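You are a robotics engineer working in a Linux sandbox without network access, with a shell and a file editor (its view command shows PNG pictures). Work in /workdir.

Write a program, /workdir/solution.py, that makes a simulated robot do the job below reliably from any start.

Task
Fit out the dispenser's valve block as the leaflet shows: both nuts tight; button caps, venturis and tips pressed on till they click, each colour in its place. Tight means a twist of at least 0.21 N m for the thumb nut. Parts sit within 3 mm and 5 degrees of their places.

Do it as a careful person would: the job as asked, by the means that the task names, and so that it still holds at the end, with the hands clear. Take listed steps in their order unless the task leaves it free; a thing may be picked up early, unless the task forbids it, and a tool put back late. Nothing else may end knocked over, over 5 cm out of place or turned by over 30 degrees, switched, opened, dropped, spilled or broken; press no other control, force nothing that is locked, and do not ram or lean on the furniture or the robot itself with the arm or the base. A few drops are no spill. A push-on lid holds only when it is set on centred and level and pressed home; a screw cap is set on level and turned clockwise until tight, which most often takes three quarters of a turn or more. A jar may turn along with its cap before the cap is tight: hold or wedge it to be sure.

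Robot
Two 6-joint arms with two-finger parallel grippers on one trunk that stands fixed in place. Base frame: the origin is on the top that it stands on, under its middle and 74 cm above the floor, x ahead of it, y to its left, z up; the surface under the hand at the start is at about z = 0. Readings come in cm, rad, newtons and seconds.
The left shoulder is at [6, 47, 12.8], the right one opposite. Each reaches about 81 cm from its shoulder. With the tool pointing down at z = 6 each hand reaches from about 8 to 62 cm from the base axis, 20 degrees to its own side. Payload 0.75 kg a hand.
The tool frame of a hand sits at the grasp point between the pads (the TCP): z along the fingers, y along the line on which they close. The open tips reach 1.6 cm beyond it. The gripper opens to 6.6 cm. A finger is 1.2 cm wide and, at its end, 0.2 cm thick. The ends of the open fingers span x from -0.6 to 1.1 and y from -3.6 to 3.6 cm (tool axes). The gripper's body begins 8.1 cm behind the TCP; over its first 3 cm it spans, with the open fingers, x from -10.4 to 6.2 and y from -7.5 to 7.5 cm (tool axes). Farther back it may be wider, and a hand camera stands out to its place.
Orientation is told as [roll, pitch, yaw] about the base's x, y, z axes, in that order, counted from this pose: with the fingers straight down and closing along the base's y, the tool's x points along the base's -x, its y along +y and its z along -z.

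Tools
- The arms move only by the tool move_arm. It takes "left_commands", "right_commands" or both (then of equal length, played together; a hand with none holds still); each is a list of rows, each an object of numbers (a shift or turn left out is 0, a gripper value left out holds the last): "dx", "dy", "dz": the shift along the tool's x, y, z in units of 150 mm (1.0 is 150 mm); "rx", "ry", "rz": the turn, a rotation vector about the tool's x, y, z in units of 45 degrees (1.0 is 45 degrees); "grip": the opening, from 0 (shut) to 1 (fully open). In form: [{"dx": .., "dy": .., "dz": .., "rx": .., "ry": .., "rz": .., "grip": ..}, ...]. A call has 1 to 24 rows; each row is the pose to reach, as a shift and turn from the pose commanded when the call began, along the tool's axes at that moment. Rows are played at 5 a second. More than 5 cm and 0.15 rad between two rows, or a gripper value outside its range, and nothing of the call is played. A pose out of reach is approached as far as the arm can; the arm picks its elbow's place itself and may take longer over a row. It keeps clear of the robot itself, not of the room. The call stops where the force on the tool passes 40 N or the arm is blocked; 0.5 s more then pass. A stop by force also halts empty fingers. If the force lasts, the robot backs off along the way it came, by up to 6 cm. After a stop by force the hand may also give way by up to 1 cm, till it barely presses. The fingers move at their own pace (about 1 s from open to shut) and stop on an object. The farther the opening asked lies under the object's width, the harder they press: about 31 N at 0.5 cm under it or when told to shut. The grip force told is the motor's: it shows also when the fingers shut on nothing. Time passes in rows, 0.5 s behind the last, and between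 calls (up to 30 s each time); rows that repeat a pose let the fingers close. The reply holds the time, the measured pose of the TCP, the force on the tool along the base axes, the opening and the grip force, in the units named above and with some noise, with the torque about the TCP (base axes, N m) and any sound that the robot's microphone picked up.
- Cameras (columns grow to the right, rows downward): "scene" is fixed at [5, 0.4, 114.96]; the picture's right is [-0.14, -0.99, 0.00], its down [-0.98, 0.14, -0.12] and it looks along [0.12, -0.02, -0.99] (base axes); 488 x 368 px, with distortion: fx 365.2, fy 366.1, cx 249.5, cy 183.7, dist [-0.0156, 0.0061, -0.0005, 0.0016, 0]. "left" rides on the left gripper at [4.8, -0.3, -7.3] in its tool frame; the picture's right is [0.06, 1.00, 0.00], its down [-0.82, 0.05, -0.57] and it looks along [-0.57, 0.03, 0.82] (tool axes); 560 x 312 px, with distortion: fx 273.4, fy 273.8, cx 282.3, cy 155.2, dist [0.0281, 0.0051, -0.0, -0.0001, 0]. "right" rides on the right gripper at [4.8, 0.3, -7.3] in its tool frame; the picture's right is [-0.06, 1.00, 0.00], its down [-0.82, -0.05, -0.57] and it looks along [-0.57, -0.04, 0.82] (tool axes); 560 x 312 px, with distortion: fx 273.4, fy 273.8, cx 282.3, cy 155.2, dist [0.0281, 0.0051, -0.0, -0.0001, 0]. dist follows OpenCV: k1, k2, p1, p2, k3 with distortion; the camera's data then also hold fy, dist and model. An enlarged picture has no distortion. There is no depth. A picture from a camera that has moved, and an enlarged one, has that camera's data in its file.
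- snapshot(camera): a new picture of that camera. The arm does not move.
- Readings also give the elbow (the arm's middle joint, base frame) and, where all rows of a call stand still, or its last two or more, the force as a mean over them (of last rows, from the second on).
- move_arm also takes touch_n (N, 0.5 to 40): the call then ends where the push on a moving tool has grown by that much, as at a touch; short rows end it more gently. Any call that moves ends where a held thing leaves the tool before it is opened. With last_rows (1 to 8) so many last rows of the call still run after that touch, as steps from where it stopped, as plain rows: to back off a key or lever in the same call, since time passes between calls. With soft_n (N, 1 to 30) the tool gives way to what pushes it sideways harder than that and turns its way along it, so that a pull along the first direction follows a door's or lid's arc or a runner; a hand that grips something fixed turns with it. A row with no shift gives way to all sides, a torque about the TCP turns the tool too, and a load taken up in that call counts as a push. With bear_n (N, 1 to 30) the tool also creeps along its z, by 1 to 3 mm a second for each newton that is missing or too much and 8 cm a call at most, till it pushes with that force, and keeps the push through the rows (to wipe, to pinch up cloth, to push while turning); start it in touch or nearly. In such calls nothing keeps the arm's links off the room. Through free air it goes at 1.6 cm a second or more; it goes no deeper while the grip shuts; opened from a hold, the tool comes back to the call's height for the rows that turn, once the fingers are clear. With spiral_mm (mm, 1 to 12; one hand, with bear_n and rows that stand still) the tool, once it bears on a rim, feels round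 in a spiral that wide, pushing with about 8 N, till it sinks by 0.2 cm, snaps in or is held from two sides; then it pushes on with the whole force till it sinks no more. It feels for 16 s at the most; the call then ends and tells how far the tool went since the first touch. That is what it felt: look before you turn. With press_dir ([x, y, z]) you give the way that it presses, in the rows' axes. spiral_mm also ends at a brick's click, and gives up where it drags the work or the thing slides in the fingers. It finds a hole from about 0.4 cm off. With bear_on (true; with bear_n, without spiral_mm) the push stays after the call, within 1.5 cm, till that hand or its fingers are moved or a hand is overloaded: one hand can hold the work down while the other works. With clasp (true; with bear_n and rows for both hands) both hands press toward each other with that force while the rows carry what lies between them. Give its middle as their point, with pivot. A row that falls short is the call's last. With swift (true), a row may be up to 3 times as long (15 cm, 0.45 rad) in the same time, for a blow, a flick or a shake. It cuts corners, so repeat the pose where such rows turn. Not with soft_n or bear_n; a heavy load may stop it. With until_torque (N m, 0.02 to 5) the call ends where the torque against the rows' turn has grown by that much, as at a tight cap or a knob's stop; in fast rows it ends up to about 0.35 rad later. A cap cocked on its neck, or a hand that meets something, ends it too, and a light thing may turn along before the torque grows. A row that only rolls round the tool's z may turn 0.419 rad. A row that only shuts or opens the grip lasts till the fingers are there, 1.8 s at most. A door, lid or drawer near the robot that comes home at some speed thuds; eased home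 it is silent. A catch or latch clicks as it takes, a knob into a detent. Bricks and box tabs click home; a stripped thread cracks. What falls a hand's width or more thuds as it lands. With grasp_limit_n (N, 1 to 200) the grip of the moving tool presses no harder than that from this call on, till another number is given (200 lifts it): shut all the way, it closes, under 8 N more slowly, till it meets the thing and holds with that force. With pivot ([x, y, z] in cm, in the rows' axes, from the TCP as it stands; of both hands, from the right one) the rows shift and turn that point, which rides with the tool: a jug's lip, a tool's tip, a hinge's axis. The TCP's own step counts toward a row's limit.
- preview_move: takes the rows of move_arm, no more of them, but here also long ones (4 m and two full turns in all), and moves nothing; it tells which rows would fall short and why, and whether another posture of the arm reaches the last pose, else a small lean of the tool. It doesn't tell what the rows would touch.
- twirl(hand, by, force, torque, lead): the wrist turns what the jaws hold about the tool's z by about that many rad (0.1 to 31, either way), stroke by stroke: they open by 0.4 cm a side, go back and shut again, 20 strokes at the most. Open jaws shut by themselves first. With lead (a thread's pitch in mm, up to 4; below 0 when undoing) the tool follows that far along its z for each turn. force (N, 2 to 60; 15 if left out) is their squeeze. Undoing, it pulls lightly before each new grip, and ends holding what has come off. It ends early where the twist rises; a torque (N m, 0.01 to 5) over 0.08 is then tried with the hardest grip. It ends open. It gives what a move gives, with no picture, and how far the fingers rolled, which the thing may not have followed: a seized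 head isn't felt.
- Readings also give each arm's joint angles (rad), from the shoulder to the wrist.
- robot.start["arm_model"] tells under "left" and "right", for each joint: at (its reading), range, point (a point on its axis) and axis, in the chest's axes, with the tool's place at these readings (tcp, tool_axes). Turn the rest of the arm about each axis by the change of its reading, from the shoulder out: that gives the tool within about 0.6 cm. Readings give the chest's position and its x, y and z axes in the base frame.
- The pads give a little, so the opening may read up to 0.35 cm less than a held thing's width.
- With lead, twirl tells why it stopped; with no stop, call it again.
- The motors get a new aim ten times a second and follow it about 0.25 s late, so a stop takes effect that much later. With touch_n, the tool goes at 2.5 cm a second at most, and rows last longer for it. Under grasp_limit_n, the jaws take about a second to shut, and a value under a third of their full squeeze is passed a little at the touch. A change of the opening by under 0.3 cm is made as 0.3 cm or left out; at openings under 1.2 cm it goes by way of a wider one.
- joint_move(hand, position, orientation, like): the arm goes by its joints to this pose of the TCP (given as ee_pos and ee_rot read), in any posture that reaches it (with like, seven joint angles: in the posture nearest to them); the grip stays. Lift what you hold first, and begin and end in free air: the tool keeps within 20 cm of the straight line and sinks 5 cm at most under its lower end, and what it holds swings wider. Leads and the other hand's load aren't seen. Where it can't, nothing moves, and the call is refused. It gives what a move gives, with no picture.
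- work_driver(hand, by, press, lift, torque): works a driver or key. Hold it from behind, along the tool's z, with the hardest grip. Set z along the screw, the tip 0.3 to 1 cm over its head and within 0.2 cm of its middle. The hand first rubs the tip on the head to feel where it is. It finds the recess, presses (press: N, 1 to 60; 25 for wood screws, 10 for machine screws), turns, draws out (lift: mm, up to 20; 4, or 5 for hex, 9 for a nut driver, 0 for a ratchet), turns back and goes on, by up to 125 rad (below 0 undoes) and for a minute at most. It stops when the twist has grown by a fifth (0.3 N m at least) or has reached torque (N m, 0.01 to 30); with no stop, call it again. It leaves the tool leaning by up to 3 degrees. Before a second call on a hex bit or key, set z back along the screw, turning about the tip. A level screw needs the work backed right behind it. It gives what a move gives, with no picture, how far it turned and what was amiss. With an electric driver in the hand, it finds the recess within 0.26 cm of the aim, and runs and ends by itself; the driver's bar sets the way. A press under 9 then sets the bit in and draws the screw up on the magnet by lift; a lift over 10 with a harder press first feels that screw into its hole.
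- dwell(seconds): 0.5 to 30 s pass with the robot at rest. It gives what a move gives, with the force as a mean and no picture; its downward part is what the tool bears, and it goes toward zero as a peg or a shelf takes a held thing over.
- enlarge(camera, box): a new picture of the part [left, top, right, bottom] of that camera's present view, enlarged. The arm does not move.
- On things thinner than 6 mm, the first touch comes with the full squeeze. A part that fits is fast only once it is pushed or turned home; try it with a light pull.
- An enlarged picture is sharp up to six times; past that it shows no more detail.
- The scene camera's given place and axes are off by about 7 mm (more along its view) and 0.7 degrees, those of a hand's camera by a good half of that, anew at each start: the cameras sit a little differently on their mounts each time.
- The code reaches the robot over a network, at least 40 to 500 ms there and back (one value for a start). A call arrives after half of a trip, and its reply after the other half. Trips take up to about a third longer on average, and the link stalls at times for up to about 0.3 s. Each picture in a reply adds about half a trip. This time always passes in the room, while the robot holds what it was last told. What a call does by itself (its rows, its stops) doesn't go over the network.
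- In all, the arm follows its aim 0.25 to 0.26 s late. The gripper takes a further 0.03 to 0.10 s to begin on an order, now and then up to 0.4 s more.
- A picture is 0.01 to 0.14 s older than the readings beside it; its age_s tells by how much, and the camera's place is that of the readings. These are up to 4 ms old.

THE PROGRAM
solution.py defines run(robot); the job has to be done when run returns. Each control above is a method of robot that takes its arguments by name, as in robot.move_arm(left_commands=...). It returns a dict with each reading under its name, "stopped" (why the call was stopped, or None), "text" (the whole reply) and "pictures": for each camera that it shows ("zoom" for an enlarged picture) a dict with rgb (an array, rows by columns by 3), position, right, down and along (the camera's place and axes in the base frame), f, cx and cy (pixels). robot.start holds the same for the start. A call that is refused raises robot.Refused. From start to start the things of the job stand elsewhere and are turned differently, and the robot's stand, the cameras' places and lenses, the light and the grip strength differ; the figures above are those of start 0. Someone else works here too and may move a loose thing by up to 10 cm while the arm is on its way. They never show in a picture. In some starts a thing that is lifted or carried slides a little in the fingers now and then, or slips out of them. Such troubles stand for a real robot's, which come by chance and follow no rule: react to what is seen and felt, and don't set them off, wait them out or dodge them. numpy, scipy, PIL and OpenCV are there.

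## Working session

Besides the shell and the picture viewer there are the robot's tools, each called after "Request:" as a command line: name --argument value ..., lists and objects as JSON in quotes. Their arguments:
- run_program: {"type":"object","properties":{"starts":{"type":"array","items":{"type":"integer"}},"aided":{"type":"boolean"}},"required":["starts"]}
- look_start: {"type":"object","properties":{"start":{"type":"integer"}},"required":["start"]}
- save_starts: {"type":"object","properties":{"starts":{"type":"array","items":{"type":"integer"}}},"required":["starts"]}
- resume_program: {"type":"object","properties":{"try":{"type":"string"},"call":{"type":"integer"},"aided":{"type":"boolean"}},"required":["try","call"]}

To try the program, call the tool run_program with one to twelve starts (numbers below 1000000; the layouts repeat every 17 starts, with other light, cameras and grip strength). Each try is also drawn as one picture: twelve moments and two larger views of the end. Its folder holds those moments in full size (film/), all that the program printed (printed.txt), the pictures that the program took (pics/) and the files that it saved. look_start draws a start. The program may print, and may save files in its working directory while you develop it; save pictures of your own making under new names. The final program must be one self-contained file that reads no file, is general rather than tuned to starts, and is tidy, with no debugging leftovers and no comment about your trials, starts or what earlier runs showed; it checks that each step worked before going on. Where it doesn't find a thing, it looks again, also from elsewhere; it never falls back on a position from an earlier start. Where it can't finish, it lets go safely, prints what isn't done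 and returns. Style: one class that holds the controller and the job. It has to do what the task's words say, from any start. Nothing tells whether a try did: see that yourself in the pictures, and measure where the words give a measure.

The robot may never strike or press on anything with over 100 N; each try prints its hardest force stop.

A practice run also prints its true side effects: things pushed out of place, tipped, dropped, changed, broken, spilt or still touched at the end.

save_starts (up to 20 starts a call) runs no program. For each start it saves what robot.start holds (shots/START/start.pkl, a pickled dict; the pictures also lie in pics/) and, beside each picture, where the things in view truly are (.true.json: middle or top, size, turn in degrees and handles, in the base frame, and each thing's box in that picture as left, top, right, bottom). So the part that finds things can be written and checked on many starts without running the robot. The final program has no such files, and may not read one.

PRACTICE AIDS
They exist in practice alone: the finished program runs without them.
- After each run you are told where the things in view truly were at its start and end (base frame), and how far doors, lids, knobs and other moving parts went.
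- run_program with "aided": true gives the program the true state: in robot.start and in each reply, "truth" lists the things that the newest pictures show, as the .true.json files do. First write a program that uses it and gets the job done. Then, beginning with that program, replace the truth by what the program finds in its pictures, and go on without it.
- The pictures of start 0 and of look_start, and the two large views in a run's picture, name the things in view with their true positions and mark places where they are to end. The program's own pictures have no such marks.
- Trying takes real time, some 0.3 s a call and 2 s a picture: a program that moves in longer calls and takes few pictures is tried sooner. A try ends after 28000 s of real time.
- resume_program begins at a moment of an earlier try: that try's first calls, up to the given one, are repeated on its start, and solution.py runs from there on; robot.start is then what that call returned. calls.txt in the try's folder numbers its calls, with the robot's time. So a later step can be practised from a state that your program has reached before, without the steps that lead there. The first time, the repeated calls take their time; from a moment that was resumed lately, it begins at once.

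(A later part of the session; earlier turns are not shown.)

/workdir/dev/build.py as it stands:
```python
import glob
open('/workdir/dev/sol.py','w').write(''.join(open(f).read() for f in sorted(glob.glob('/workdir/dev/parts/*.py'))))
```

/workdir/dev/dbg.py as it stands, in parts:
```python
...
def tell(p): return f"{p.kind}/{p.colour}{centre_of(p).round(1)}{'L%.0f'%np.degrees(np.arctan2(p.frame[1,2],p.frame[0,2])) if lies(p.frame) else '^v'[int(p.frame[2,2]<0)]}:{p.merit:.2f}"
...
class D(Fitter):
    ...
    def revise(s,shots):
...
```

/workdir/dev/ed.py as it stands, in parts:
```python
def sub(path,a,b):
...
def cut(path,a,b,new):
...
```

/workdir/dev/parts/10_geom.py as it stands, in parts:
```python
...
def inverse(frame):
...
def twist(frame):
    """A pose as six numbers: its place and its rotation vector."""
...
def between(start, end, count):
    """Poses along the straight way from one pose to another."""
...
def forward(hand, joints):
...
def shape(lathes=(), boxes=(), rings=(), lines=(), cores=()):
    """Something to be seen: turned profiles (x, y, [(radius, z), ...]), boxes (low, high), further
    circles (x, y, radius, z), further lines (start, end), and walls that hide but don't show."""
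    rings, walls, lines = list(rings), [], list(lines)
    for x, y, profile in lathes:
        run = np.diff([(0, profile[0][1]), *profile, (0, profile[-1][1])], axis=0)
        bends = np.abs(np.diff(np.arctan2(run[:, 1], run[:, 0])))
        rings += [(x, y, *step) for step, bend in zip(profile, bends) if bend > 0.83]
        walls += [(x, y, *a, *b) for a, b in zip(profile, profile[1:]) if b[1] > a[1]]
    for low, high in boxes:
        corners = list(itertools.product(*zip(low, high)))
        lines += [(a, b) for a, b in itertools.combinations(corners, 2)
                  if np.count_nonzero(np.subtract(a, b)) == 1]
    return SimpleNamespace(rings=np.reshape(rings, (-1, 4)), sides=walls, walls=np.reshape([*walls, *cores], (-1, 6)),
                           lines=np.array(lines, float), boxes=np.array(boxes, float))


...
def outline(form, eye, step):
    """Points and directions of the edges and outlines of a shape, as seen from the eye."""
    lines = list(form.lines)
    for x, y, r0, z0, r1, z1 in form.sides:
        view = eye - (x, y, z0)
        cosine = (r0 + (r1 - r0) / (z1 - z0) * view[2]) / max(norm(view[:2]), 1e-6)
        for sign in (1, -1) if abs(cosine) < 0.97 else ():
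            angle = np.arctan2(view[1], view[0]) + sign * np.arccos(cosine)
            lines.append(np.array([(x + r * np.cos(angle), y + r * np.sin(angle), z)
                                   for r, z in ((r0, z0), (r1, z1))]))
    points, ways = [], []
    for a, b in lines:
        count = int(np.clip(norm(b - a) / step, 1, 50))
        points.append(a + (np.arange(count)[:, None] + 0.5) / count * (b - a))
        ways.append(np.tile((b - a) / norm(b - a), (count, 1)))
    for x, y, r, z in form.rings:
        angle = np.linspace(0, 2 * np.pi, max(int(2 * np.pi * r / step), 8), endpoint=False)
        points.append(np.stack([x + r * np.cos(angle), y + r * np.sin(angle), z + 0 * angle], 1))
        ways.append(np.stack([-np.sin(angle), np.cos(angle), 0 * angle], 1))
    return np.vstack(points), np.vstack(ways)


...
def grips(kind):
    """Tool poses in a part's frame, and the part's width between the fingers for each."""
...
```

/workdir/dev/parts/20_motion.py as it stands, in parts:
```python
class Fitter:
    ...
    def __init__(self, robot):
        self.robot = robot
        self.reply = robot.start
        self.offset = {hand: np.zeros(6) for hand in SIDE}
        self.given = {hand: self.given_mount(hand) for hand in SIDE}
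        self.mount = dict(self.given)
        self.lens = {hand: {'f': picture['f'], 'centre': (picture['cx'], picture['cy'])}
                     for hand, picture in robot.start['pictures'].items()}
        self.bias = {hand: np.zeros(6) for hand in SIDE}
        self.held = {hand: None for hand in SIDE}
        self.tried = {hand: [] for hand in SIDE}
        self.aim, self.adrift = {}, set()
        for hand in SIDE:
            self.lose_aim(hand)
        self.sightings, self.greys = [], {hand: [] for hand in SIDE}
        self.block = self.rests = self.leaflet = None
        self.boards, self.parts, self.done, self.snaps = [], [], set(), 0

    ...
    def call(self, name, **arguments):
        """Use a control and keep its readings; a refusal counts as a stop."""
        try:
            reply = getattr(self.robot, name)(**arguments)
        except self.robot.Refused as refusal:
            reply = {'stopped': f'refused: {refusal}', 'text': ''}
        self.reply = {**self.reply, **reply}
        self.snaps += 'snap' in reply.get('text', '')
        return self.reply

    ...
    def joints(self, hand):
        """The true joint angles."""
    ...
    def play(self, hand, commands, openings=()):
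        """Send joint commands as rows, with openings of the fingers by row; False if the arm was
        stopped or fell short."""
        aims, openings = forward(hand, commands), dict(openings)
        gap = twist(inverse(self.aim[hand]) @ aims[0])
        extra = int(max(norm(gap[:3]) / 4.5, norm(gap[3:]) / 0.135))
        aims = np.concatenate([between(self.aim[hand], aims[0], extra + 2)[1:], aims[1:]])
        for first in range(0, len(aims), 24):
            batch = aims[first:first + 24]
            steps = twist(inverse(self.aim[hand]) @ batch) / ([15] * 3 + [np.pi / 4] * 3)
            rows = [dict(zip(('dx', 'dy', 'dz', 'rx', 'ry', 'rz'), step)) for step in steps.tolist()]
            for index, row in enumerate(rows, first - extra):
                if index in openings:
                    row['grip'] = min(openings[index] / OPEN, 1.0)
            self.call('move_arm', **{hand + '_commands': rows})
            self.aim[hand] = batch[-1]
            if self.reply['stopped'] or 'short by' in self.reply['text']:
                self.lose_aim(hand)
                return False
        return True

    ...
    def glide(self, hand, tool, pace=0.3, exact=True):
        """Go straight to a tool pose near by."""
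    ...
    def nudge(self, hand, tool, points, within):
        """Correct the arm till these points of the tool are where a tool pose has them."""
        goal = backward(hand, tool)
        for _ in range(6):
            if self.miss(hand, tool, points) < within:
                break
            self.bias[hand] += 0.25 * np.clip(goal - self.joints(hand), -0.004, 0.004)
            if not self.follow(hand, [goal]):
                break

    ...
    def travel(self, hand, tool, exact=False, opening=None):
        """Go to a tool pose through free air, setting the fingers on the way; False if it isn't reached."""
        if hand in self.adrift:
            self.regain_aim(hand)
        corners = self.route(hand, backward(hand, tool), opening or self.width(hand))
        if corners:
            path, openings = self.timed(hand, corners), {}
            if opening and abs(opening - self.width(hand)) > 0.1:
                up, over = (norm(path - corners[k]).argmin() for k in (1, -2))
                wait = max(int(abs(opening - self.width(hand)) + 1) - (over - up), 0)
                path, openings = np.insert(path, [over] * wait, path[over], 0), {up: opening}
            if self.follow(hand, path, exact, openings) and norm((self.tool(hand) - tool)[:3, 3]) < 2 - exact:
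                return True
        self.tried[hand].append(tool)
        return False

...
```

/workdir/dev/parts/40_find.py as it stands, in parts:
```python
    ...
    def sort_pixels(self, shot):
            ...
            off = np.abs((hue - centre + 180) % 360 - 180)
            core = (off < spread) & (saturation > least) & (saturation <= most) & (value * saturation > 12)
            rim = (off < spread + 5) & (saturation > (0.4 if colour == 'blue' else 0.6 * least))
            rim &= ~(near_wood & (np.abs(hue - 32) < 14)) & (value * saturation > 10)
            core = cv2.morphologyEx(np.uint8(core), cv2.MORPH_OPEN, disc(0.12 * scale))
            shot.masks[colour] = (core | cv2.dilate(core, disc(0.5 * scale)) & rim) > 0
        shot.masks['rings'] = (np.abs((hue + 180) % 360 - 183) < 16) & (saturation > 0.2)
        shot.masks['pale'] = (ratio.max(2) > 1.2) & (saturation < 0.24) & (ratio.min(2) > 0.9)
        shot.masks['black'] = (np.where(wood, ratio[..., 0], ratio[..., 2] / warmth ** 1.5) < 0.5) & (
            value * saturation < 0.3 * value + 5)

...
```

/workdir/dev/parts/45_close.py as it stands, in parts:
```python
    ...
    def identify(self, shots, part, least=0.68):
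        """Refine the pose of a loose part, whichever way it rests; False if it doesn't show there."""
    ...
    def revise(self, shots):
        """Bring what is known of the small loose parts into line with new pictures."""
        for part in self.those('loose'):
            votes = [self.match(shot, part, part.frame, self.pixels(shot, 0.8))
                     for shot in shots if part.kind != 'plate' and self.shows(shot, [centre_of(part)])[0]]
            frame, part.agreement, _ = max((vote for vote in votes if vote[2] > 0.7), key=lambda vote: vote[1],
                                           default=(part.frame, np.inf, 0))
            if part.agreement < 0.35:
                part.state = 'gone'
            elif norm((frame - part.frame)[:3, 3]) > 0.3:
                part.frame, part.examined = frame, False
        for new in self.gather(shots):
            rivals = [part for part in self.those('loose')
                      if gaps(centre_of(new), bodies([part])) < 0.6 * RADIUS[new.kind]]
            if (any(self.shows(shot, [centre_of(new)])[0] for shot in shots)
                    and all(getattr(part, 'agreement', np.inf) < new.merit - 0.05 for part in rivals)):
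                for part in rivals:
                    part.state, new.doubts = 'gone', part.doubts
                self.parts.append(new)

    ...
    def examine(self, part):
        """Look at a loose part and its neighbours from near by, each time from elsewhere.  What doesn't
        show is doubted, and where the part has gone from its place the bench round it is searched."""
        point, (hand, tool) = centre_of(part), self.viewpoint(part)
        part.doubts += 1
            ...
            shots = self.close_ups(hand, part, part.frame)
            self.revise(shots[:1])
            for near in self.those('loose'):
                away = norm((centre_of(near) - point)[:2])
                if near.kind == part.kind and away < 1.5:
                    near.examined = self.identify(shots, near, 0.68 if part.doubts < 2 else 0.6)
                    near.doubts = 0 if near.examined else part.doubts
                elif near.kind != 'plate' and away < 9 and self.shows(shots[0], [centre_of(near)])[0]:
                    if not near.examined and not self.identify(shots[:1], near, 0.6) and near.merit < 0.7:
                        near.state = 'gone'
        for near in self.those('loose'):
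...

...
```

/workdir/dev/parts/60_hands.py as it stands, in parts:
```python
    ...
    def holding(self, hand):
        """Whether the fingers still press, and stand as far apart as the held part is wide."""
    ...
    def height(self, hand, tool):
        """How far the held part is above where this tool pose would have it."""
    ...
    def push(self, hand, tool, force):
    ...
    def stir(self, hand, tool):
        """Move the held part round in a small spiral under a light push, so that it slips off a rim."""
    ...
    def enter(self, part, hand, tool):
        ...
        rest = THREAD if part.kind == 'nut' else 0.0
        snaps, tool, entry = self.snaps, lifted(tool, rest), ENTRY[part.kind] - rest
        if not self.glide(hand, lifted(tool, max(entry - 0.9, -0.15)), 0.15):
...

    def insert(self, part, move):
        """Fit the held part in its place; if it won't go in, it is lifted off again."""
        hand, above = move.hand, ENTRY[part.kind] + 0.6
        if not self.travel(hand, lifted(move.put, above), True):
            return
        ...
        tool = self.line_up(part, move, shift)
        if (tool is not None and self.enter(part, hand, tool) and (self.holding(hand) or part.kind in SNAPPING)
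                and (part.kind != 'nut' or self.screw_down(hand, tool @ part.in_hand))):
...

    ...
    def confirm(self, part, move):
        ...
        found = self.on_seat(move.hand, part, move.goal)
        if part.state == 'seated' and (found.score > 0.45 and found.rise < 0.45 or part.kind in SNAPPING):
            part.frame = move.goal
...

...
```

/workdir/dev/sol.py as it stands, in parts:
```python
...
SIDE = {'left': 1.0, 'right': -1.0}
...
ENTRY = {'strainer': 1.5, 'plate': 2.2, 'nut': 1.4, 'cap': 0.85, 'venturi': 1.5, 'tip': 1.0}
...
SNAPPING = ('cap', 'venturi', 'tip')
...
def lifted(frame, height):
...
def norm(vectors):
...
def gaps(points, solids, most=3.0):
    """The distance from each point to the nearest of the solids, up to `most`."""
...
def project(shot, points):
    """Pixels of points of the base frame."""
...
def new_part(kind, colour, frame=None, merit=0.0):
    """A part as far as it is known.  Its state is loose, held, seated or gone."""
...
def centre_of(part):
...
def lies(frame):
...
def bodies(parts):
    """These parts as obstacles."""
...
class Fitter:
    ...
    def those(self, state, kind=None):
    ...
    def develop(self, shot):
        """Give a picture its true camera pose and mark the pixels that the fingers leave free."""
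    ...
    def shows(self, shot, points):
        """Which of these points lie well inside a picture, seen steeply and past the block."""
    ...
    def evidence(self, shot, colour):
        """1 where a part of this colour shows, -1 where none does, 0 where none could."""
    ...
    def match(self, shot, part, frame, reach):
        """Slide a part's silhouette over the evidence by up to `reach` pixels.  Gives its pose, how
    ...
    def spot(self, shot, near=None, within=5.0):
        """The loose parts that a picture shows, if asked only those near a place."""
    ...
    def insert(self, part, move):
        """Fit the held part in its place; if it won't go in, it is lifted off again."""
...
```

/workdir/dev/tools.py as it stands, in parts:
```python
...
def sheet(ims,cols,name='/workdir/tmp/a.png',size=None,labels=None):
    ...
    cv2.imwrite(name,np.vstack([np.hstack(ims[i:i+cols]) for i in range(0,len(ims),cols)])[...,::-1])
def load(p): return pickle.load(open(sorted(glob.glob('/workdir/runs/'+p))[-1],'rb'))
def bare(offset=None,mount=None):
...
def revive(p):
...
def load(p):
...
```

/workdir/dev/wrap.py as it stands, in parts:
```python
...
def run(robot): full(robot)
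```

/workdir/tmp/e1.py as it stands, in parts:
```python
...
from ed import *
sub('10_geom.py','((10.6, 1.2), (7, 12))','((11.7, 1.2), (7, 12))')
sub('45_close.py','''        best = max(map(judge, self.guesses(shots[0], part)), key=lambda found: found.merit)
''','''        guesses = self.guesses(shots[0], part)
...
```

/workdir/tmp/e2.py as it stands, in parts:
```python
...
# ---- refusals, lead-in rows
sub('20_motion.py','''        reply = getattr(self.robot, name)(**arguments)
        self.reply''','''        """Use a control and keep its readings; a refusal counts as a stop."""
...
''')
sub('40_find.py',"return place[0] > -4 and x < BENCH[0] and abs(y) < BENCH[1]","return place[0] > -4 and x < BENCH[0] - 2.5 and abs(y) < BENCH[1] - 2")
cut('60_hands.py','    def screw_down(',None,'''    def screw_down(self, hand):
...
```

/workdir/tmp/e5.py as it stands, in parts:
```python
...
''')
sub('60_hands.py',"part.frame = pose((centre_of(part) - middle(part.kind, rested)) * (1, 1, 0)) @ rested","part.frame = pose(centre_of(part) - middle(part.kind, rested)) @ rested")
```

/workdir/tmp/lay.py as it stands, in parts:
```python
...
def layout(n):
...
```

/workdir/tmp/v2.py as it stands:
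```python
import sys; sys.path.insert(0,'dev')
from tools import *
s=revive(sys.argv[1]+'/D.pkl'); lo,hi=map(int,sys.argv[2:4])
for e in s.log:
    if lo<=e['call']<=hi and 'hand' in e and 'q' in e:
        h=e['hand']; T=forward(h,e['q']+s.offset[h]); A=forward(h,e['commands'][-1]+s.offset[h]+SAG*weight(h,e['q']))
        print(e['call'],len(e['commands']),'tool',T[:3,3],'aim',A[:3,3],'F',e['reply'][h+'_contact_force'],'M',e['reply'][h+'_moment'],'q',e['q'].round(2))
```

View /workdir/tmp/a.png

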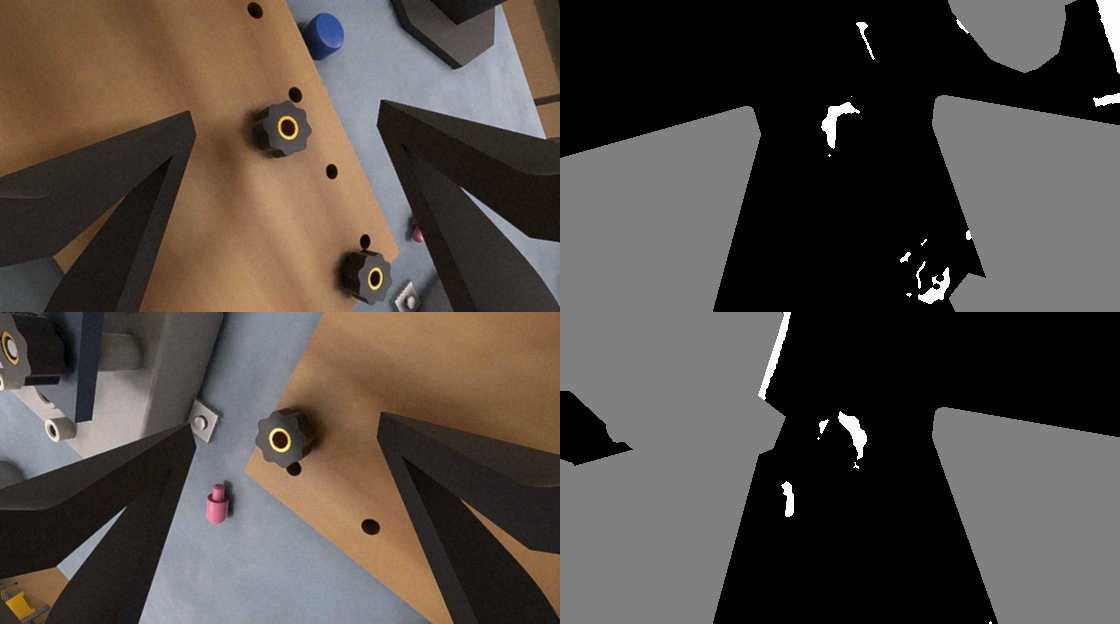

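```bash
cd /workdir && nproc; free -g | head -2; df -h /workdir | tail -1; python tmp/v2.py 033_start5 470 481 | sed 's/  */ /g'; awk -F'[][ ]' '$2>=466 && $2<=485' runs/033_start5/log.txt | sed 's/  */ /g' | cut -c1-200; python tmp/v2.py 033_start2 240 250 | sed 's/  */ /g';  awk -F'[][ ]' '$2>=240 && $2<=252' runs/033_start2/log.txt | sed 's/  */ /g' | cut -c1-200
```

```text
2
               total        used        free      shared  buff/cache   available
Mem:               3           0           3           0           0           3
/dev/vda        252G  5.8G   76G   8% /
470 7 tool [ 25.567 -20.338 1.977] aim [ 25.676 -20.354 2.002] F [0.0, -0.3, 0.1] M [-0.02, 0.07, 0.0] q [ 0.78 0.19 2.11 0.31 0.98 -2.08]
471 4 tool [ 25.653 -20.324 1.855] aim [ 25.715 -20.356 1.984] F [0.1, 1.2, -1.1] M [0.01, 0.06, 0.0] q [ 0.78 0.2 2.1 0.3 0.98 -2.08]
472 4 tool [ 25.644 -20.245 1.886] aim [ 25.748 -20.351 2.009] F [0.6, 0.0, -0.3] M [-0.03, 0.07, 0.04] q [ 0.78 0.2 2.1 0.31 0.98 -2.08]
473 4 tool [ 25.694 -20.255 1.888] aim [ 25.784 -20.365 2.027] F [2.0, 2.8, -1.4] M [-0.03, 0.11, 0.01] q [ 0.78 0.2 2.1 0.3 0.98 -2.08]
474 4 tool [ 25.724 -20.315 1.907] aim [ 25.807 -20.376 2.044] F [0.9, 1.2, -0.4] M [-0.07, 0.07, 0.01] q [ 0.78 0.2 2.1 0.3 0.98 -2.08]
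476 4 tool [ 25.75 -20.309 4.229] aim [ 25.802 -20.378 4.541] F [1.0, 1.0, -1.1] M [0.03, -0.01, -0.03] q [ 0.78 0.15 2.08 0.29 1.05 -2.05]
477 16 tool [31.008 7.227 12.538] aim [31.094 7. 11.48 ] F [1.4, 1.9, 1.5] M [-0.05, 0.07, 0.04] q [ 1.07 0.79 0.72 0.17 1.46 -0.81]
478 14 tool [31.233 6.898 11.356] aim [31.183 6.952 11.414] F [-1.1, -2.5, -1.0] M [0.11, 0.0, 0.0] q [ 1.16 0.74 0.84 -0.11 1.36 0.35]
481 5 tool [31.117 7.06 10.939] aim [31.087 7.009 11.062] F [0.9, 1.3, 0.2] M [-0.05, 0.07, -0.04] q [ 1.16 0.76 0.83 -0.12 1.36 0.36]
[466 835] revise - [] + []
[466 835] identify True cap/green[ 25.9 -20.3 0.8]^:0.90 [ 0.07 0.13 -0.06] [0.91, 0.7, 0.5]
[466 835] PLAN cap/green[ 25.9 -20.3 0.8]^:0.90 right 0.3 15 open 3.9 way 0 turn 0 put 15 [31. 7.04 7.79] [0. 0. 1.] 1 0.1s
[474 848] nudge 0.23->0.07 in 4
[476 850] take held [0.88] [-0.07 -0.01 -0.06] w 2.46 33.2 [1.0, 1.0, -1.1]
[477 854] NOTE travel failed right [30.99 7.1 11.31] [31.01 7.23 12.54]
[477 854] PLAN cap/green[ 25.8 -20.3 0.8]^:0.90 right 0.3 put 15 [31. 7.04 7.79] [0. 0. 1.] 1 0.0s
[480 857] in hand [0.96] [-0.01 -0.02 -0. ] [-0.37 0.04 0.09] w 2.46
[480 857] block 0.79 172 [-0.08 0.05 -0.04] [-0.16 -0.09 -0. ]
241 18 tool [27.072 45.963 21.983] aim [26.955 46.014 22.038] F [2.7, -0.4, 0.6] M [-0.02, -0.08, -0.04] q [ 0.07 -0.49 2.07 -0.04 1.56 0.08]
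243 30 tool [40.568 -2.002 5.292] aim [40.582 -2.042 5.447] F [2.7, 3.1, 0.5] M [-0.05, 0.08, 0.01] q [ 0.92 0.88 0.76 -0.01 1.52 -1.97]
246 33 tool [39.173 -2.235 13.34 ] aim [39.157 -1.732 4.578] F [-2.3, -2.1, -1.4] M [0.11, -0.05, 0.02] q [ 0.94 0.81 0.63 -0.01 1.7 0.48]
247 4 tool [38.47 -3.158 16.507] aim [38.459 -3.198 16.486] F [0.0, -1.1, -1.7] M [0.07, -0.1, -0.01] q [ 0.94 0.75 0.62 -0.01 1.76 0.49]
249 17 tool [ 27.163 -45.758 22.019] aim [ 27.003 -45.998 21.997] F [2.8, 0.8, 1.5] M [0.0, 0.09, 0.01] q [ 0.06 -0.48 2.06 -0.01 1.58 0.05]
250 23 tool [39.005 -1.757 4.359] aim [39.164 -1.698 4.658] F [-1.7, 2.7, -1.9] M [-0.09, -0.01, 0.02] q [ 0.99 1.07 0.43 -0.04 1.65 1.09]
[240 440] block 0.8 305 [-0.03 -0.08 0.01] [ 0.03 -0.07 0.05]
[240 440] on seat 0.89 137 0.13
[240 440] STEP END plate True
[240 440] STEP nut
[240 440] checkpoint nut real 243
[240 440] EXAMINE nut/black[39. -1.8 0.7]^:0.82
[245 453] revise - [] + []
[245 453] identify True nut/black[39. -1.7 0.8]^:0.82 [ 0.35 -0.08 0.07] [0.93, 0.7, 0.6]
[245 453] PLAN nut/black[39. -1.7 0.8]^:0.82 right 0.2 0 open 4.0 way 0 turn 0 put 0 [ 32.17 -11.14 7.64] [0. 0. 1.] 1 0.1s
[246 462] REFUSED move_arm refused: row 4 steps farther than a row can; nothing moved
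[246 462] NOTE travel failed right [39.16 -1.73 4.57] [39.17 -2.23 13.34]
[246 462] take loose [] [0. 0. 0.] w 4.0 0.1 [-2.3, -2.1, -1.4]
[246 462] PLAN nut/black[39. -1.7 0.8]^:0.82 left 0.4 0 open 4.0 way 0 turn 0 put 0 [32.09 18.1 7.64] [0. 0. 1.] 0 0.1s
```

```bash
cd /workdir && python - <<'E'
import sys,glob,re,pickle; sys.path.insert(0,'/workdir/dev')
from tools import *
for d in sorted(glob.glob('runs/033*')):
    B=np.array([[pickle.load(open(f,'rb'))['bias'][h] for h in SIDE] for f in glob.glob(d+'/cp*.pkl')])*1e3
    print(d[-6:],np.abs(B).max((0,1)).round(1),'rms',np.sqrt((B**2).mean((0,1))).round(1))
    L=open(d+'/log.txt').read(); N=np.array(re.findall(r'nudge ([\d.]+)->([\d.]+) in (\d)',L),float)
    print('   nudges',len(N),'first',N[:,0].mean().round(2),'n',np.bincount(N[:,2].astype(int)),'bad',N[(N[:,2]==6)][:,:2].tolist())
E
```

```text
start2 [2.1 2.6 7.1 3.5 3.2 3.3] rms [0.8 1.4 1.5 1.1 1.1 1.3]
   nudges 44 first 0.16 n [ 0 18 14  5  3  4] bad []
start3 [3.7 2.2 4.6 3.5 2.7 4.3] rms [2.  1.2 1.7 1.5 0.8 1.8]
   nudges 36 first 0.15 n [ 0 16 13  3  2  0  2] bad [[0.18, 0.08], [0.21, 0.11]]
start4 [5.8 4.3 5.5 3.4 5.  4.4] rms [3.1 1.7 2.6 1.5 2.2 1.8]
   nudges 45 first 0.16 n [ 0 16  6  8  6  5  4] bad [[0.26, 0.12], [0.13, 0.04], [0.14, 0.14], [0.21, 0.14]]
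start5 [16.7  7.7 15.5  7.2  8.6  6.5] rms [3.1 2.9 4.8 2.2 2.5 2.4]
   nudges 55 first 0.17 n [ 0 19  6  9  4  1 16] bad [[0.19, 0.1], [0.14, 0.04], [0.15, 0.07], [0.1, 0.1], [0.09, 0.1], [0.12, 0.1], [0.11, 0.09], [0.17, 0.15], [0.16, 0.15], [0.09, 0.1], [0.48, 0.34], [0.27, 0.14], [0.42, 0.04], [0.18, 0.18], [0.2, 0.26], [0.18, 0.1]]
start6 [6.1 6.3 7.5 3.7 3.6 3.8] rms [2.9 3.2 4.4 2.1 1.9 1.8]
   nudges 39 first 0.15 n [ 0 18  8  8  3  1  1] bad [[0.07, 0.04]]
```

```bash
cd /workdir && cat tmp/lay.py | cut -c1-250; python - <<'E'
import sys; sys.path.insert(0,'/workdir/tmp'); sys.path.insert(0,'/workdir/dev')
from lay import layout
L=layout(3); print(type(L),len(L)); print(str(L)[:700])
E
ls tmp/*.py | tr '\n' ' '; ls runs | tr '\n' ' '
```

```text
import sys; sys.path.insert(0,'/workdir/dev')
from tools import *
def layout(n):
    T={}
    for f in glob.glob(f'/workdir/shots/{n}/pics/*.true.json'):
        d=json.load(open(f)); d=d if isinstance(d,list) else d.get('things',d)
        for t in d: T[(t['name'],tuple(t['centre']))]=t
    return list(T.values())
if __name__=='__main__':
    import collections
    for n in range(17):
        L=layout(n); print(n,len(L),dict(collections.Counter(t['name'].split()[-1] for t in L)))
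    print(L[0]); print([t for t in L if 'block' in t['name']])
<class 'list'> 16
[{'name': 'inlet strainer', 'centre': [28.3, 46.0, 1.4], 'size': [2.3, 2.2, 2.7], 'yaw': -28.0, 'tilt': 0, 'foot_top_z': [0.0, 2.7]}, {'name': 'inlet strainer', 'centre': [45.2, 32.4, 1.4], 'size': [2.3, 2.2, 2.7], 'yaw': -33.0, 'tilt': 0, 'foot_top_z': [0.0, 2.7]}, {'name': 'inlet strainer', 'centre': [33.6, 13.2, 1.4], 'size': [2.3, 2.2, 2.7], 'yaw': -168.0, 'tilt': 0, 'foot_top_z': [0.0, 2.7], 'box': [351, 53, 375, 79]}, {'name': 'retaining plate', 'centre': [44.5, -6.5, 1.8], 'size': [32.4, 5.4, 0.8], 'yaw': -90.0, 'tilt': 0, 'foot_top_z': [1.4, 2.2], 'box': [178, 126, 321, 164]}, {'name': 'venturi', 'centre': [45.5, 45.2, 1.2], 'size': [2.3, 2.3, 5.6], 'yaw': -110.0, 'tilt': 90, 'foot_t
tmp/c1.py tmp/d1.py tmp/e1.py tmp/e2.py tmp/e3.py tmp/e4.py tmp/e5.py tmp/ev.py tmp/exp_plate.py tmp/f1.py tmp/g0.py tmp/g1.py tmp/g2.py tmp/g3.py tmp/g4.py tmp/h1.py tmp/h2.py tmp/h3.py tmp/h4.py tmp/id.py tmp/k1.py tmp/k2.py tmp/k3.py tmp/lay.py tmp/lay2.py tmp/mont.py tmp/n1.py tmp/n2.py tmp/n3.py tmp/nut.py tmp/p1.py tmp/p2.py tmp/p3.py tmp/p8.py tmp/pl.py tmp/q.py tmp/r1.py tmp/r2.py tmp/r3.py tmp/sc.py tmp/sc2.py tmp/sc3.py tmp/sc4.py tmp/sc5.py tmp/tab.py tmp/tw.py tmp/v1.py tmp/v2.py tmp/z1.py 002_start1 003_start4 004_start4 005_start4 006_start4 007_start4 007_start5 008_start4 009_start7 010_start7 011_start0 011_start8 012_start0 012_start8 013_start0 013_start2 014_start0 014_start11 014_start15 014_start2 014_start3 014_start6 014_start7 014_start8 015_start15 016_start15 017_start0 018_start0 019_start0 020_start0 021_start0 022_start0 023_start0 024_start0 025_start0 026_start15 026_start7 026_start8 027_start15 027_start8 028_start15 029_start15 030_start15 031_start15 032_start1 033_start2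 033_start3 033_start4 033_start5 033_start6 
```

```bash
cd /workdir && cat > tmp/sv.py <<'E'
"""python tmp/sv.py RUN... : replay the first survey's detection against the layout's truth"""
import sys,re; sys.path.insert(0,'/workdir/dev'); sys.path.insert(0,'/workdir/tmp')
from tools import *
from lay import layout
import dbg
NAME={'strainer':'strainer','venturi':'venturi','tip':'tip','cap':'cap','nut':'nut'}
def survey_of(run):
    s=revive(run+'/D.pkl'); shots=[]
    for sh in s.shots:
        if sh.tag=='survey': shots.append(s.develop(sh))
        elif shots: break
    s.parts=[new_part('plate','slate',s.rests,1.0)] if s.rests is not None else []
    return s,shots
def report(run):
    s,shots=survey_of(run); t=time.process_time(); s.revise(shots); t=time.process_time()-t
    P=[p for p in s.those('loose') if p.kind!='plate']; T=[t for t in layout(int(run.split('start')[1])%17) if t['name'].split()[-1] in NAME]
    out=[]
    for k in NAME:
        Q=sorted([p for p in P if p.kind==k],key=lambda p:-p.merit)
        out.append(k[:3]+' '+' '.join('%d%s'%(100*p.merit,'L' if lies(p.frame) and k in('strainer','nut') else '^' if not lies(p.frame) and k in('tip','venturi') else '') for p in Q))
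    miss=[(t['name'].split()[-1],t['centre']) for t in T if not any(p.kind==t['name'].split()[-1] and norm((centre_of(p)-t['centre'])[:2])<1.8 for p in P)]
    print(run[4:],' | '.join(out),'MISS' if miss else '',*miss,flush=True)
if __name__=='__main__':
    for pat in sys.argv[1:]:
        for d in sorted(glob.glob('/workdir/runs/'+pat)): report(d.split('/')[-1])
E
time python tmp/sv.py '033_*' 024_start0 026_start7 '027_*'
```

```text
start2 str 80 79 76 76 46L | ven 85 84 81 79 | tip 89 88 83 83 | cap 90 88 84 79 | nut 81 68 
start3 str 89 69 59 55L | ven 88 83 83 79 | tip 88 85 82 81 | cap 90 86 84 82 | nut 66 
start4 str 91 82 81 80 | ven 83 82 80 75 | tip 89 84 83 83 | cap 92 92 89 88 75 | nut 75 73 
start5 str 89 84 84 79 | ven 84 82 79 77 | tip 90 90 84 79 47 | cap 90 89 86 82 | nut 75 54 
start6 str 86 78 73 71 | ven 83 76 76 | tip 86 85 83 79 | cap 89 84 77 75 | nut 83 74 MISS ('venturi', [29.5, 19.5, 1.2])
start0 str 82 81 77 71 | ven 84 83 75 70 48 | tip 89 85 84 83 | cap 85 84 80 70 | nut 73 71 
start7 str 88 84 82 77 60 | ven 86 84 83 67 | tip 89 86 85 83 | cap 93 87 87 84 51 | nut 79 65 
start15 str 85 84 80 79 | ven 85 81 79 77 | tip 88 87 86 83 | cap 92 84 77 66 | nut 82 76 
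start8 str 84 81 78 75 48L | ven 83 83 72 70 | tip 89 86 85 70 | cap 92 84 78 75 | nut 81 79 
real	1m33.690s
user	1m33.109s
sys	0m1.678s
```

```bash
cd /workdir && cat > tmp/cr.py <<'E'
"""python tmp/cr.py RUN:colour:x:y:z ... : crops of the survey shots round places, with evidence"""
import sys; sys.path.insert(0,'/workdir/tmp')
from sv import *
rows=[]; cache={}
for a in sys.argv[1:]:
    run,col,*P=a.split(':'); P=np.array(P,float)
    if run not in cache: cache[run]=survey_of(run)
    s,shots=cache[run]; ims=[]
    V=[sh for sh in shots if (lambda u:(u>5).all() and (u<np.array(PICTURE)-5).all() and sh.free[int(u[1]),int(u[0])])(project(sh,[P])[0])]
    for sh in sorted(V,key=lambda sh:norm((sh.camera[:3,3]-P)[:2]))[:4]:
        u=tuple(map(float,project(sh,[P])[0])); e=np.dstack([np.uint8((s.evidence(sh,col)+1)*127)]*3)
        ims+=[cv2.getRectSubPix(i,(80,80),u) for i in (sh.rgb,e)]
    rows+=ims+[np.zeros((80,80,3),np.uint8)]*(8-len(ims))
sheet(rows,8,size=(150,150))
E
python tmp/cr.py 033_start3:black:33.5:-30.1:2.6 033_start6:black:29.5:19.8:1.2 033_start3:pale:45.2:32.9:1.4 033_start3:pale:33.7:13.8:1.4 033_start3:pale:23.4:18:1.4
```

```text
(no output)
```

View /workdir/tmp/a.png

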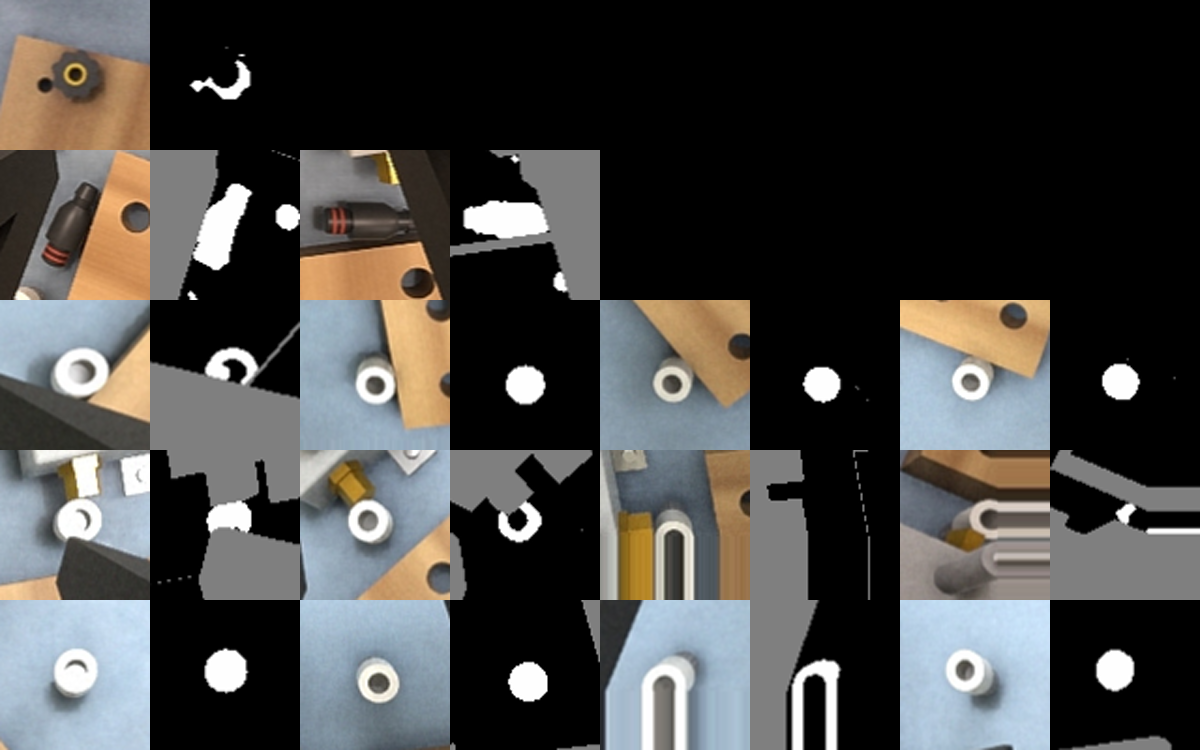

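```bash
cd /workdir && cat > tmp/cs.py <<'E'
import sys; sys.path.insert(0,'/workdir/tmp')
from sv import *
cache={}
for a in sys.argv[1:]:
    run,col,*P=a.split(':'); P=np.array(P,float)
    if run not in cache: cache[run]=survey_of(run)
    s,shots=cache[run]; print(a)
    for sh in shots:
        u=project(sh,[P])[0]
        if (u>0).all() and (u<PICTURE).all():
            F=[p for p in s.spot(sh,P,3) if p.colour==col]
            print('  ',sh.call,sh.hand,u.round(),'shows',s.shows(sh,[P])[0],'slant %.2f'%(norm((sh.camera[:3,3]-P)[:2])/sh.camera[2,3]),[dbg.tell(p) for p in F],[np.round([s.match(o,p,p.frame,3)[1:] for o in shots if s.match(o,p,p.frame,3)[2]>0.2],2).tolist() for p in F])
E
python tmp/cs.py 033_start6:black:29.5:19.8:1.2 033_start3:pale:45.2:32.9:1.4 033_start3:pale:23.4:18:1.4 | sed 's/  */ /g'; grep learn runs/033_start3/log.txt
```

```text
033_start6:black:29.5:19.8:1.2
 55 left [209. 150.] shows False slant 0.37 ['venturi/black[29.6 19.5 1.1]L165:0.80'] [[[0.82, 0.92], [0.91, 0.77], [0.4, 0.27], [0.87, 0.67], [0.35, 0.55]]]
 58 left [558. 195.] shows False slant 1.03 [] []
 61 left [390. 209.] shows False slant 0.40 ['venturi/black[30.1 19.5 1.1]L165:0.85'] [[[0.81, 0.93], [0.91, 0.8], [0.76, 0.72], [0.31, 0.42]]]
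 71 left [398. 310.] shows False slant 0.50 ['nut/black[31. 19.2 1.3]L-75:0.61'] [[[0.39, 0.93], [0.65, 0.99], [0.72, 0.99], [0.26, 0.32]]]
 75 left [ 19. 238.] shows False slant 0.77 [] []
 93 right [133. 253.] shows False slant 0.93 [] []
033_start3:pale:45.2:32.9:1.4
 58 left [231. 268.] shows True slant 0.59 ['strainer/pale[46.6 32.4 1.1]L150:0.71'] [[[0.84, 1.0], [0.59, 1.0], [0.49, 0.82], [0.38, 0.33], [0.61, 0.6], [0.73, 1.0]]]
 60 left [307. 276.] shows True slant 0.53 ['strainer/pale[45.3 34.4 1.1]L-90:0.76'] [[[0.51, 1.0], [0.88, 1.0], [0.51, 0.31], [0.65, 0.43], [0.29, 0.98], [0.71, 1.0]]]
 62 left [441. 109.] shows False slant 0.28 [] []
 65 left [ 55. 113.] shows False slant 0.37 [] []
 67 left [390. 304.] shows False slant 0.69 [] []
 71 left [262. 270.] shows True slant 0.54 ['strainer/pale[46.6 33.4 1.2]L180:0.70'] [[[0.74, 1.0], [0.7, 1.0], [0.62, 0.36], [0.51, 0.48], [0.4, 0.83], [0.82, 1.0]]]
033_start3:pale:23.4:18:1.4
 56 left [353. 216.] shows True slant 0.34 ['strainer/pale[23.4 18. 1.4]^:0.79'] [[[0.8, 1.0], [0.72, 1.0], [0.52, 0.76], [0.55, 0.76], [0.84, 1.0], [0.6, 0.39], [0.62, 0.68], [0.7, 1.0]]]
 58 left [171. 54.] shows True slant 0.56 ['strainer/pale[23.5 16.5 1.1]L105:0.73'] [[[0.47, 1.0], [0.85, 1.0], [0.38, 0.97], [0.44, 0.97], [0.71, 1.0], [0.24, 0.8], [0.37, 0.99], [0.27, 1.0]]]
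 60 left [488. 118.] shows False slant 0.57 [] []
 69 left [224. 300.] shows False slant 0.72 [] []
 71 left [325. 50.] shows True slant 0.26 ['strainer/pale[23.5 18. 1.4]^:0.83'] [[[0.78, 1.0], [0.72, 1.0], [0.52, 0.75], [0.54, 0.73], [0.84, 1.0], [0.63, 0.37], [0.62, 0.65], [0.7, 1.0]]]
 73 left [345. 307.] shows False slant 0.50 [] []
 75 left [153. 302.] shows False slant 0.56 [] []
 118 right [443. 92.] shows False slant 0.70 ['strainer/pale[23.2 19.5 1.1]L-60:0.70'] [[[0.66, 1.0], [0.3, 1.0], [0.44, 0.26], [0.26, 1.0], [0.46, 1.0], [0.64, 0.4], [0.4, 0.66], [0.82, 1.0]]]
 120 right [551. 307.] shows False slant 0.92 [] []
[30 51] learn right True 11 [-0.    0.02  0.24  0.35 -2.82  2.24] [31.59 -6.36  3.86  0.    0.    0.  ]
[54 96] learn left True 22 [ 0.01  0.23  0.33 -1.75 -0.29 -0.95] [31.21 -6.1   3.82  0.    0.    0.01]
```

```bash
cd /workdir && python - <<'E'
import sys; sys.path.insert(0,'dev')
from ed import *
# silhouettes of rounded rims
sub('10_geom.py','''    rings, walls, lines = list(rings), [], list(lines)
    for x, y, profile in lathes:
        run = np.diff([(0, profile[0][1]), *profile, (0, profile[-1][1])], axis=0)
        bends = np.abs(np.diff(np.arctan2(run[:, 1], run[:, 0])))
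        rings += [(x, y, *step) for step, bend in zip(profile, bends) if bend > 0.83]
''','''    rings, shoulders, walls, lines = list(rings), [], [], list(lines)
    for x, y, profile in lathes:
        run = np.diff([(0, profile[0][1]), *profile, (0, profile[-1][1])], axis=0)
        slopes = np.arctan2(run[:, 1], run[:, 0])
        for step, before, after in zip(profile, slopes, slopes[1:]):
            rings += [(x, y, *step)] * bool(abs(after - before) > 0.83)
            shoulders += [(x, y, *step, before, after)] * bool(0 < after - before <= 0.83)
''')
sub('10_geom.py','''    return SimpleNamespace(rings=np.reshape(rings, (-1, 4)), sides=walls, walls=np.reshape([*walls, *cores], (-1, 6)),
                           lines=np.array(lines, float), boxes=np.array(boxes, float))''','''    return SimpleNamespace(rings=rings + shoulders, sides=walls, walls=np.reshape([*walls, *cores], (-1, 6)),
                           lines=np.array(lines, float), boxes=np.array(boxes, float))''')
sub('10_geom.py','''    for x, y, r, z in form.rings:
        angle = np.linspace(0, 2 * np.pi, max(int(2 * np.pi * r / step), 8), endpoint=False)
''','''    for x, y, r, z, *slopes in form.rings:
        angle = np.linspace(0, 2 * np.pi, max(int(2 * np.pi * r / step), 8), endpoint=False)
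        if slopes:  # a rounded shoulder shows only where one of its sides is turned away
            outward = (eye[0] - x) * np.cos(angle) + (eye[1] - y) * np.sin(angle) - r
            angle = angle[np.prod([outward * np.sin(a) - (eye[2] - z) * np.cos(a) for a in slopes], 0) < 0]
''')
# rows that are too long are cut
cut('20_motion.py','''        aims, openings = forward(hand, commands), dict(openings)''','''            self.call('move_arm', **{hand + '_commands': rows})
            self.aim[hand] = batch[-1]''','''        aims, grips, openings = [self.aim[hand]], {}, dict(openings)
        for index, aim in enumerate(forward(hand, commands)):
            if index in openings:
                grips[len(aims)] = {'grip': min(openings[index] / OPEN, 1.0)}
            step = twist(inverse(aims[-1]) @ aim)
            aims += list(between(aims[-1], aim, int(max(norm(step[:3]) / 4.7, norm(step[3:]) / 0.14)) + 2)[1:])
        for first in range(1, len(aims), 24):
            batch = np.array(aims[first:first + 24])
            steps = twist(inverse(self.aim[hand]) @ batch) / ([15] * 3 + [np.pi / 4] * 3)
            rows = [dict(zip(('dx', 'dy', 'dz', 'rx', 'ry', 'rz'), step), **grips.get(index, {}))
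                    for index, step in enumerate(steps.tolist(), first)]
''')
sub('20_motion.py','''[:3, 3]) < 2 - exact:''','''[:3, 3]) < 2:''')
sub('20_motion.py','''            self.bias[hand] += 0.25 * np.clip(goal - self.joints(hand), -0.004, 0.004)
''','''            change = 0.25 * np.clip(goal - self.joints(hand), -0.004, 0.004)
            self.bias[hand] = np.clip(self.bias[hand] + change, -0.007, 0.007)
''')
E
cat dev/ed.py; grep -n "def play" -A 24 dev/parts/20_motion.py
```

```text
def sub(path,a,b):
    path='/workdir/dev/parts/'+path if '/' not in path else path
    t=open(path).read(); assert t.count(a)==1,(path,a,t.count(a))
    open(path,'w').write(t.replace(a,b))
def cut(path,a,b,new):
    path='/workdir/dev/parts/'+path if '/' not in path else path
    t=open(path).read(); assert t.count(a)==1,(path,a,t.count(a)); i=t.index(a); j=t.index(b,i+1) if b else len(t)
    open(path,'w').write(t[:i]+new+t[j:])
131:    def play(self, hand, commands, openings=()):
132-        """Send joint commands as rows, with openings of the fingers by row; False if the arm was
133-        stopped or fell short."""
134-        aims, grips, openings = [self.aim[hand]], {}, dict(openings)
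135-        for index, aim in enumerate(forward(hand, commands)):
136-            if index in openings:
137-                grips[len(aims)] = {'grip': min(openings[index] / OPEN, 1.0)}
138-            step = twist(inverse(aims[-1]) @ aim)
139-            aims += list(between(aims[-1], aim, int(max(norm(step[:3]) / 4.7, norm(step[3:]) / 0.14)) + 2)[1:])
140-        for first in range(1, len(aims), 24):
141-            batch = np.array(aims[first:first + 24])
142-            steps = twist(inverse(self.aim[hand]) @ batch) / ([15] * 3 + [np.pi / 4] * 3)
143-            rows = [dict(zip(('dx', 'dy', 'dz', 'rx', 'ry', 'rz'), step), **grips.get(index, {}))
144-                    for index, step in enumerate(steps.tolist(), first)]
145-            self.call('move_arm', **{hand + '_commands': rows})
146-            self.aim[hand] = batch[-1]
147-            if self.reply['stopped'] or 'short by' in self.reply['text']:
148-                self.lose_aim(hand)
149-                return False
150-        return True
151-
152-    def grip(self, hand, opening):
153-        self.call('move_arm', **{hand + '_commands': [{'grip': min(opening / OPEN, 1.0)}]})
154-
155-    def roll(self, hand, angle, count, sink=0.0, **options):
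```

```bash
cd /workdir && python - <<'E'
import sys; sys.path.insert(0,'dev')
from ed import *
sub('20_motion.py',"self.boards, self.parts, self.done, self.snaps = [], [], set(), 0","self.boards, self.parts, self.done, self.clicked = [], [], set(), False")
sub('20_motion.py','''        """Use a control and keep its readings; a refusal counts as a stop."""''','''        """Use a control, keep its readings and listen for a part that clicks home or pops off again.
        A refusal counts as a stop."""''')
sub('20_motion.py','''        self.snaps += 'snap' in reply.get('text', '')
''','''        snap, pop = (reply.get('text', '').rfind(sound) for sound in ('snap', 'pop'))
        self.clicked = self.clicked if snap == pop else snap > pop
''')
cut('60_hands.py','''        snaps, tool, entry = self.snaps''','''    def insert(''','''        tool, entry = lifted(tool, rest), ENTRY[part.kind] - rest
        for stirs_left in (2, 1, 0):
            moved = self.glide(hand, lifted(tool, max(entry - 0.9, -0.15)), 0.15)
            if self.clicked or moved and self.height(hand, tool) < entry - 0.33:
                break
            if not (moved and stirs_left and self.stir(hand, lifted(tool, entry - 0.35))):
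                return self.clicked
        if not self.clicked and entry > 1.2 and not self.glide(hand, tool, 0.15):
            return self.clicked
        if part.kind not in SNAPPING:
            return any(self.push(hand, tool, force) and self.height(hand, tool) < 0.35 for force in (4, 7))
        for force in (6, 10, 14, 18, 22, 26):
            if self.clicked or not self.push(hand, tool, force):
                break
        return self.clicked

''')
sub('60_hands.py','''        hand, above = move.hand, ENTRY[part.kind] + 0.6
''','''        hand, above, self.clicked = move.hand, ENTRY[part.kind] + 0.6, False
''')
sub('60_hands.py','''(self.holding(hand) or part.kind in SNAPPING)''','''(self.holding(hand) or self.clicked)''')
sub('60_hands.py','''        if part.state == 'seated' and (found.score > 0.45 and found.rise < 0.45 or part.kind in SNAPPING):''','''        if self.clicked if part.kind in SNAPPING else found.score > 0.45 and found.rise < 0.45:''')
sub('45_close.py','''            if (any(self.shows(shot, [centre_of(new)])[0] for shot in shots)
''','''            if ((new.merit > 0.65 and not rivals or any(self.shows(shot, [centre_of(new)])[0] for shot in shots))
''')
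sub('45_close.py','''            self.revise(shots[:1])
            for near in self.those('loose'):
                away = norm((centre_of(near) - point)[:2])
                if near.kind == part.kind and away < 1.5:
                    near.examined = self.identify(shots, near, 0.68 if part.doubts < 2 else 0.6)
                    near.doubts = 0 if near.examined else part.doubts
''','''            self.revise(shots[:1])
            if gaps(point, bodies(self.those('loose', part.kind))) > 0.3 and self.identify(shots, part, 0.8):
                part.state = 'loose'
            for near in self.those('loose'):
                away = norm((centre_of(near) - point)[:2])
                if near.kind == part.kind and away < 1.5:
                    near.examined = self.identify(shots, near, 0.68 if part.doubts < 2 else 0.6)
                    near.doubts, near.merit = (0, max(near.merit, 0.75)) if near.examined else (part.doubts, near.merit)
''')
sub('40_find.py','''        shot.masks['black'] = (np.where(wood, ratio[..., 0], ratio[..., 2] / warmth ** 1.5) < 0.5) & (
''','''        shot.masks['black'] = np.where(wood, ratio[..., 0] < 0.66, ratio[..., 2] / warmth ** 1.5 < 0.5) & (
''')
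E
python dev/build.py; python tmp/sv.py '033_*' 024_start0 026_start7 '027_*'
```

```text
start2 str 80 79 76 76 46L | ven 85 84 81 79 | tip 89 88 83 83 | cap 90 88 84 79 | nut 81 68 
start3 str 89 69 59 55L | ven 88 83 83 79 | tip 88 85 82 81 | cap 90 86 84 82 | nut 77 71 
start4 str 91 82 81 80 | ven 83 82 80 75 | tip 89 84 83 83 | cap 92 92 89 88 75 | nut 75 74 
start5 str 89 84 84 79 | ven 84 82 79 77 | tip 90 90 84 79 47 | cap 90 89 86 82 | nut 75 70 
start6 str 86 78 73 71 | ven 83 76 76 75 | tip 86 85 83 79 | cap 89 84 77 75 | nut 83 74 
start0 str 82 81 77 71 | ven 84 83 75 70 48 | tip 89 85 84 83 | cap 85 84 80 70 | nut 73 71 
start7 str 88 84 82 77 60 | ven 86 84 83 65 | tip 89 86 85 83 | cap 93 87 87 84 51 | nut 79 65 
start15 str 85 84 80 79 | ven 85 81 78 77 54 | tip 88 87 86 83 | cap 92 84 77 66 | nut 82 76 
start8 str 84 81 78 75 48L | ven 83 83 72 70 | tip 89 86 85 70 | cap 92 84 78 75 | nut 81 79 
```

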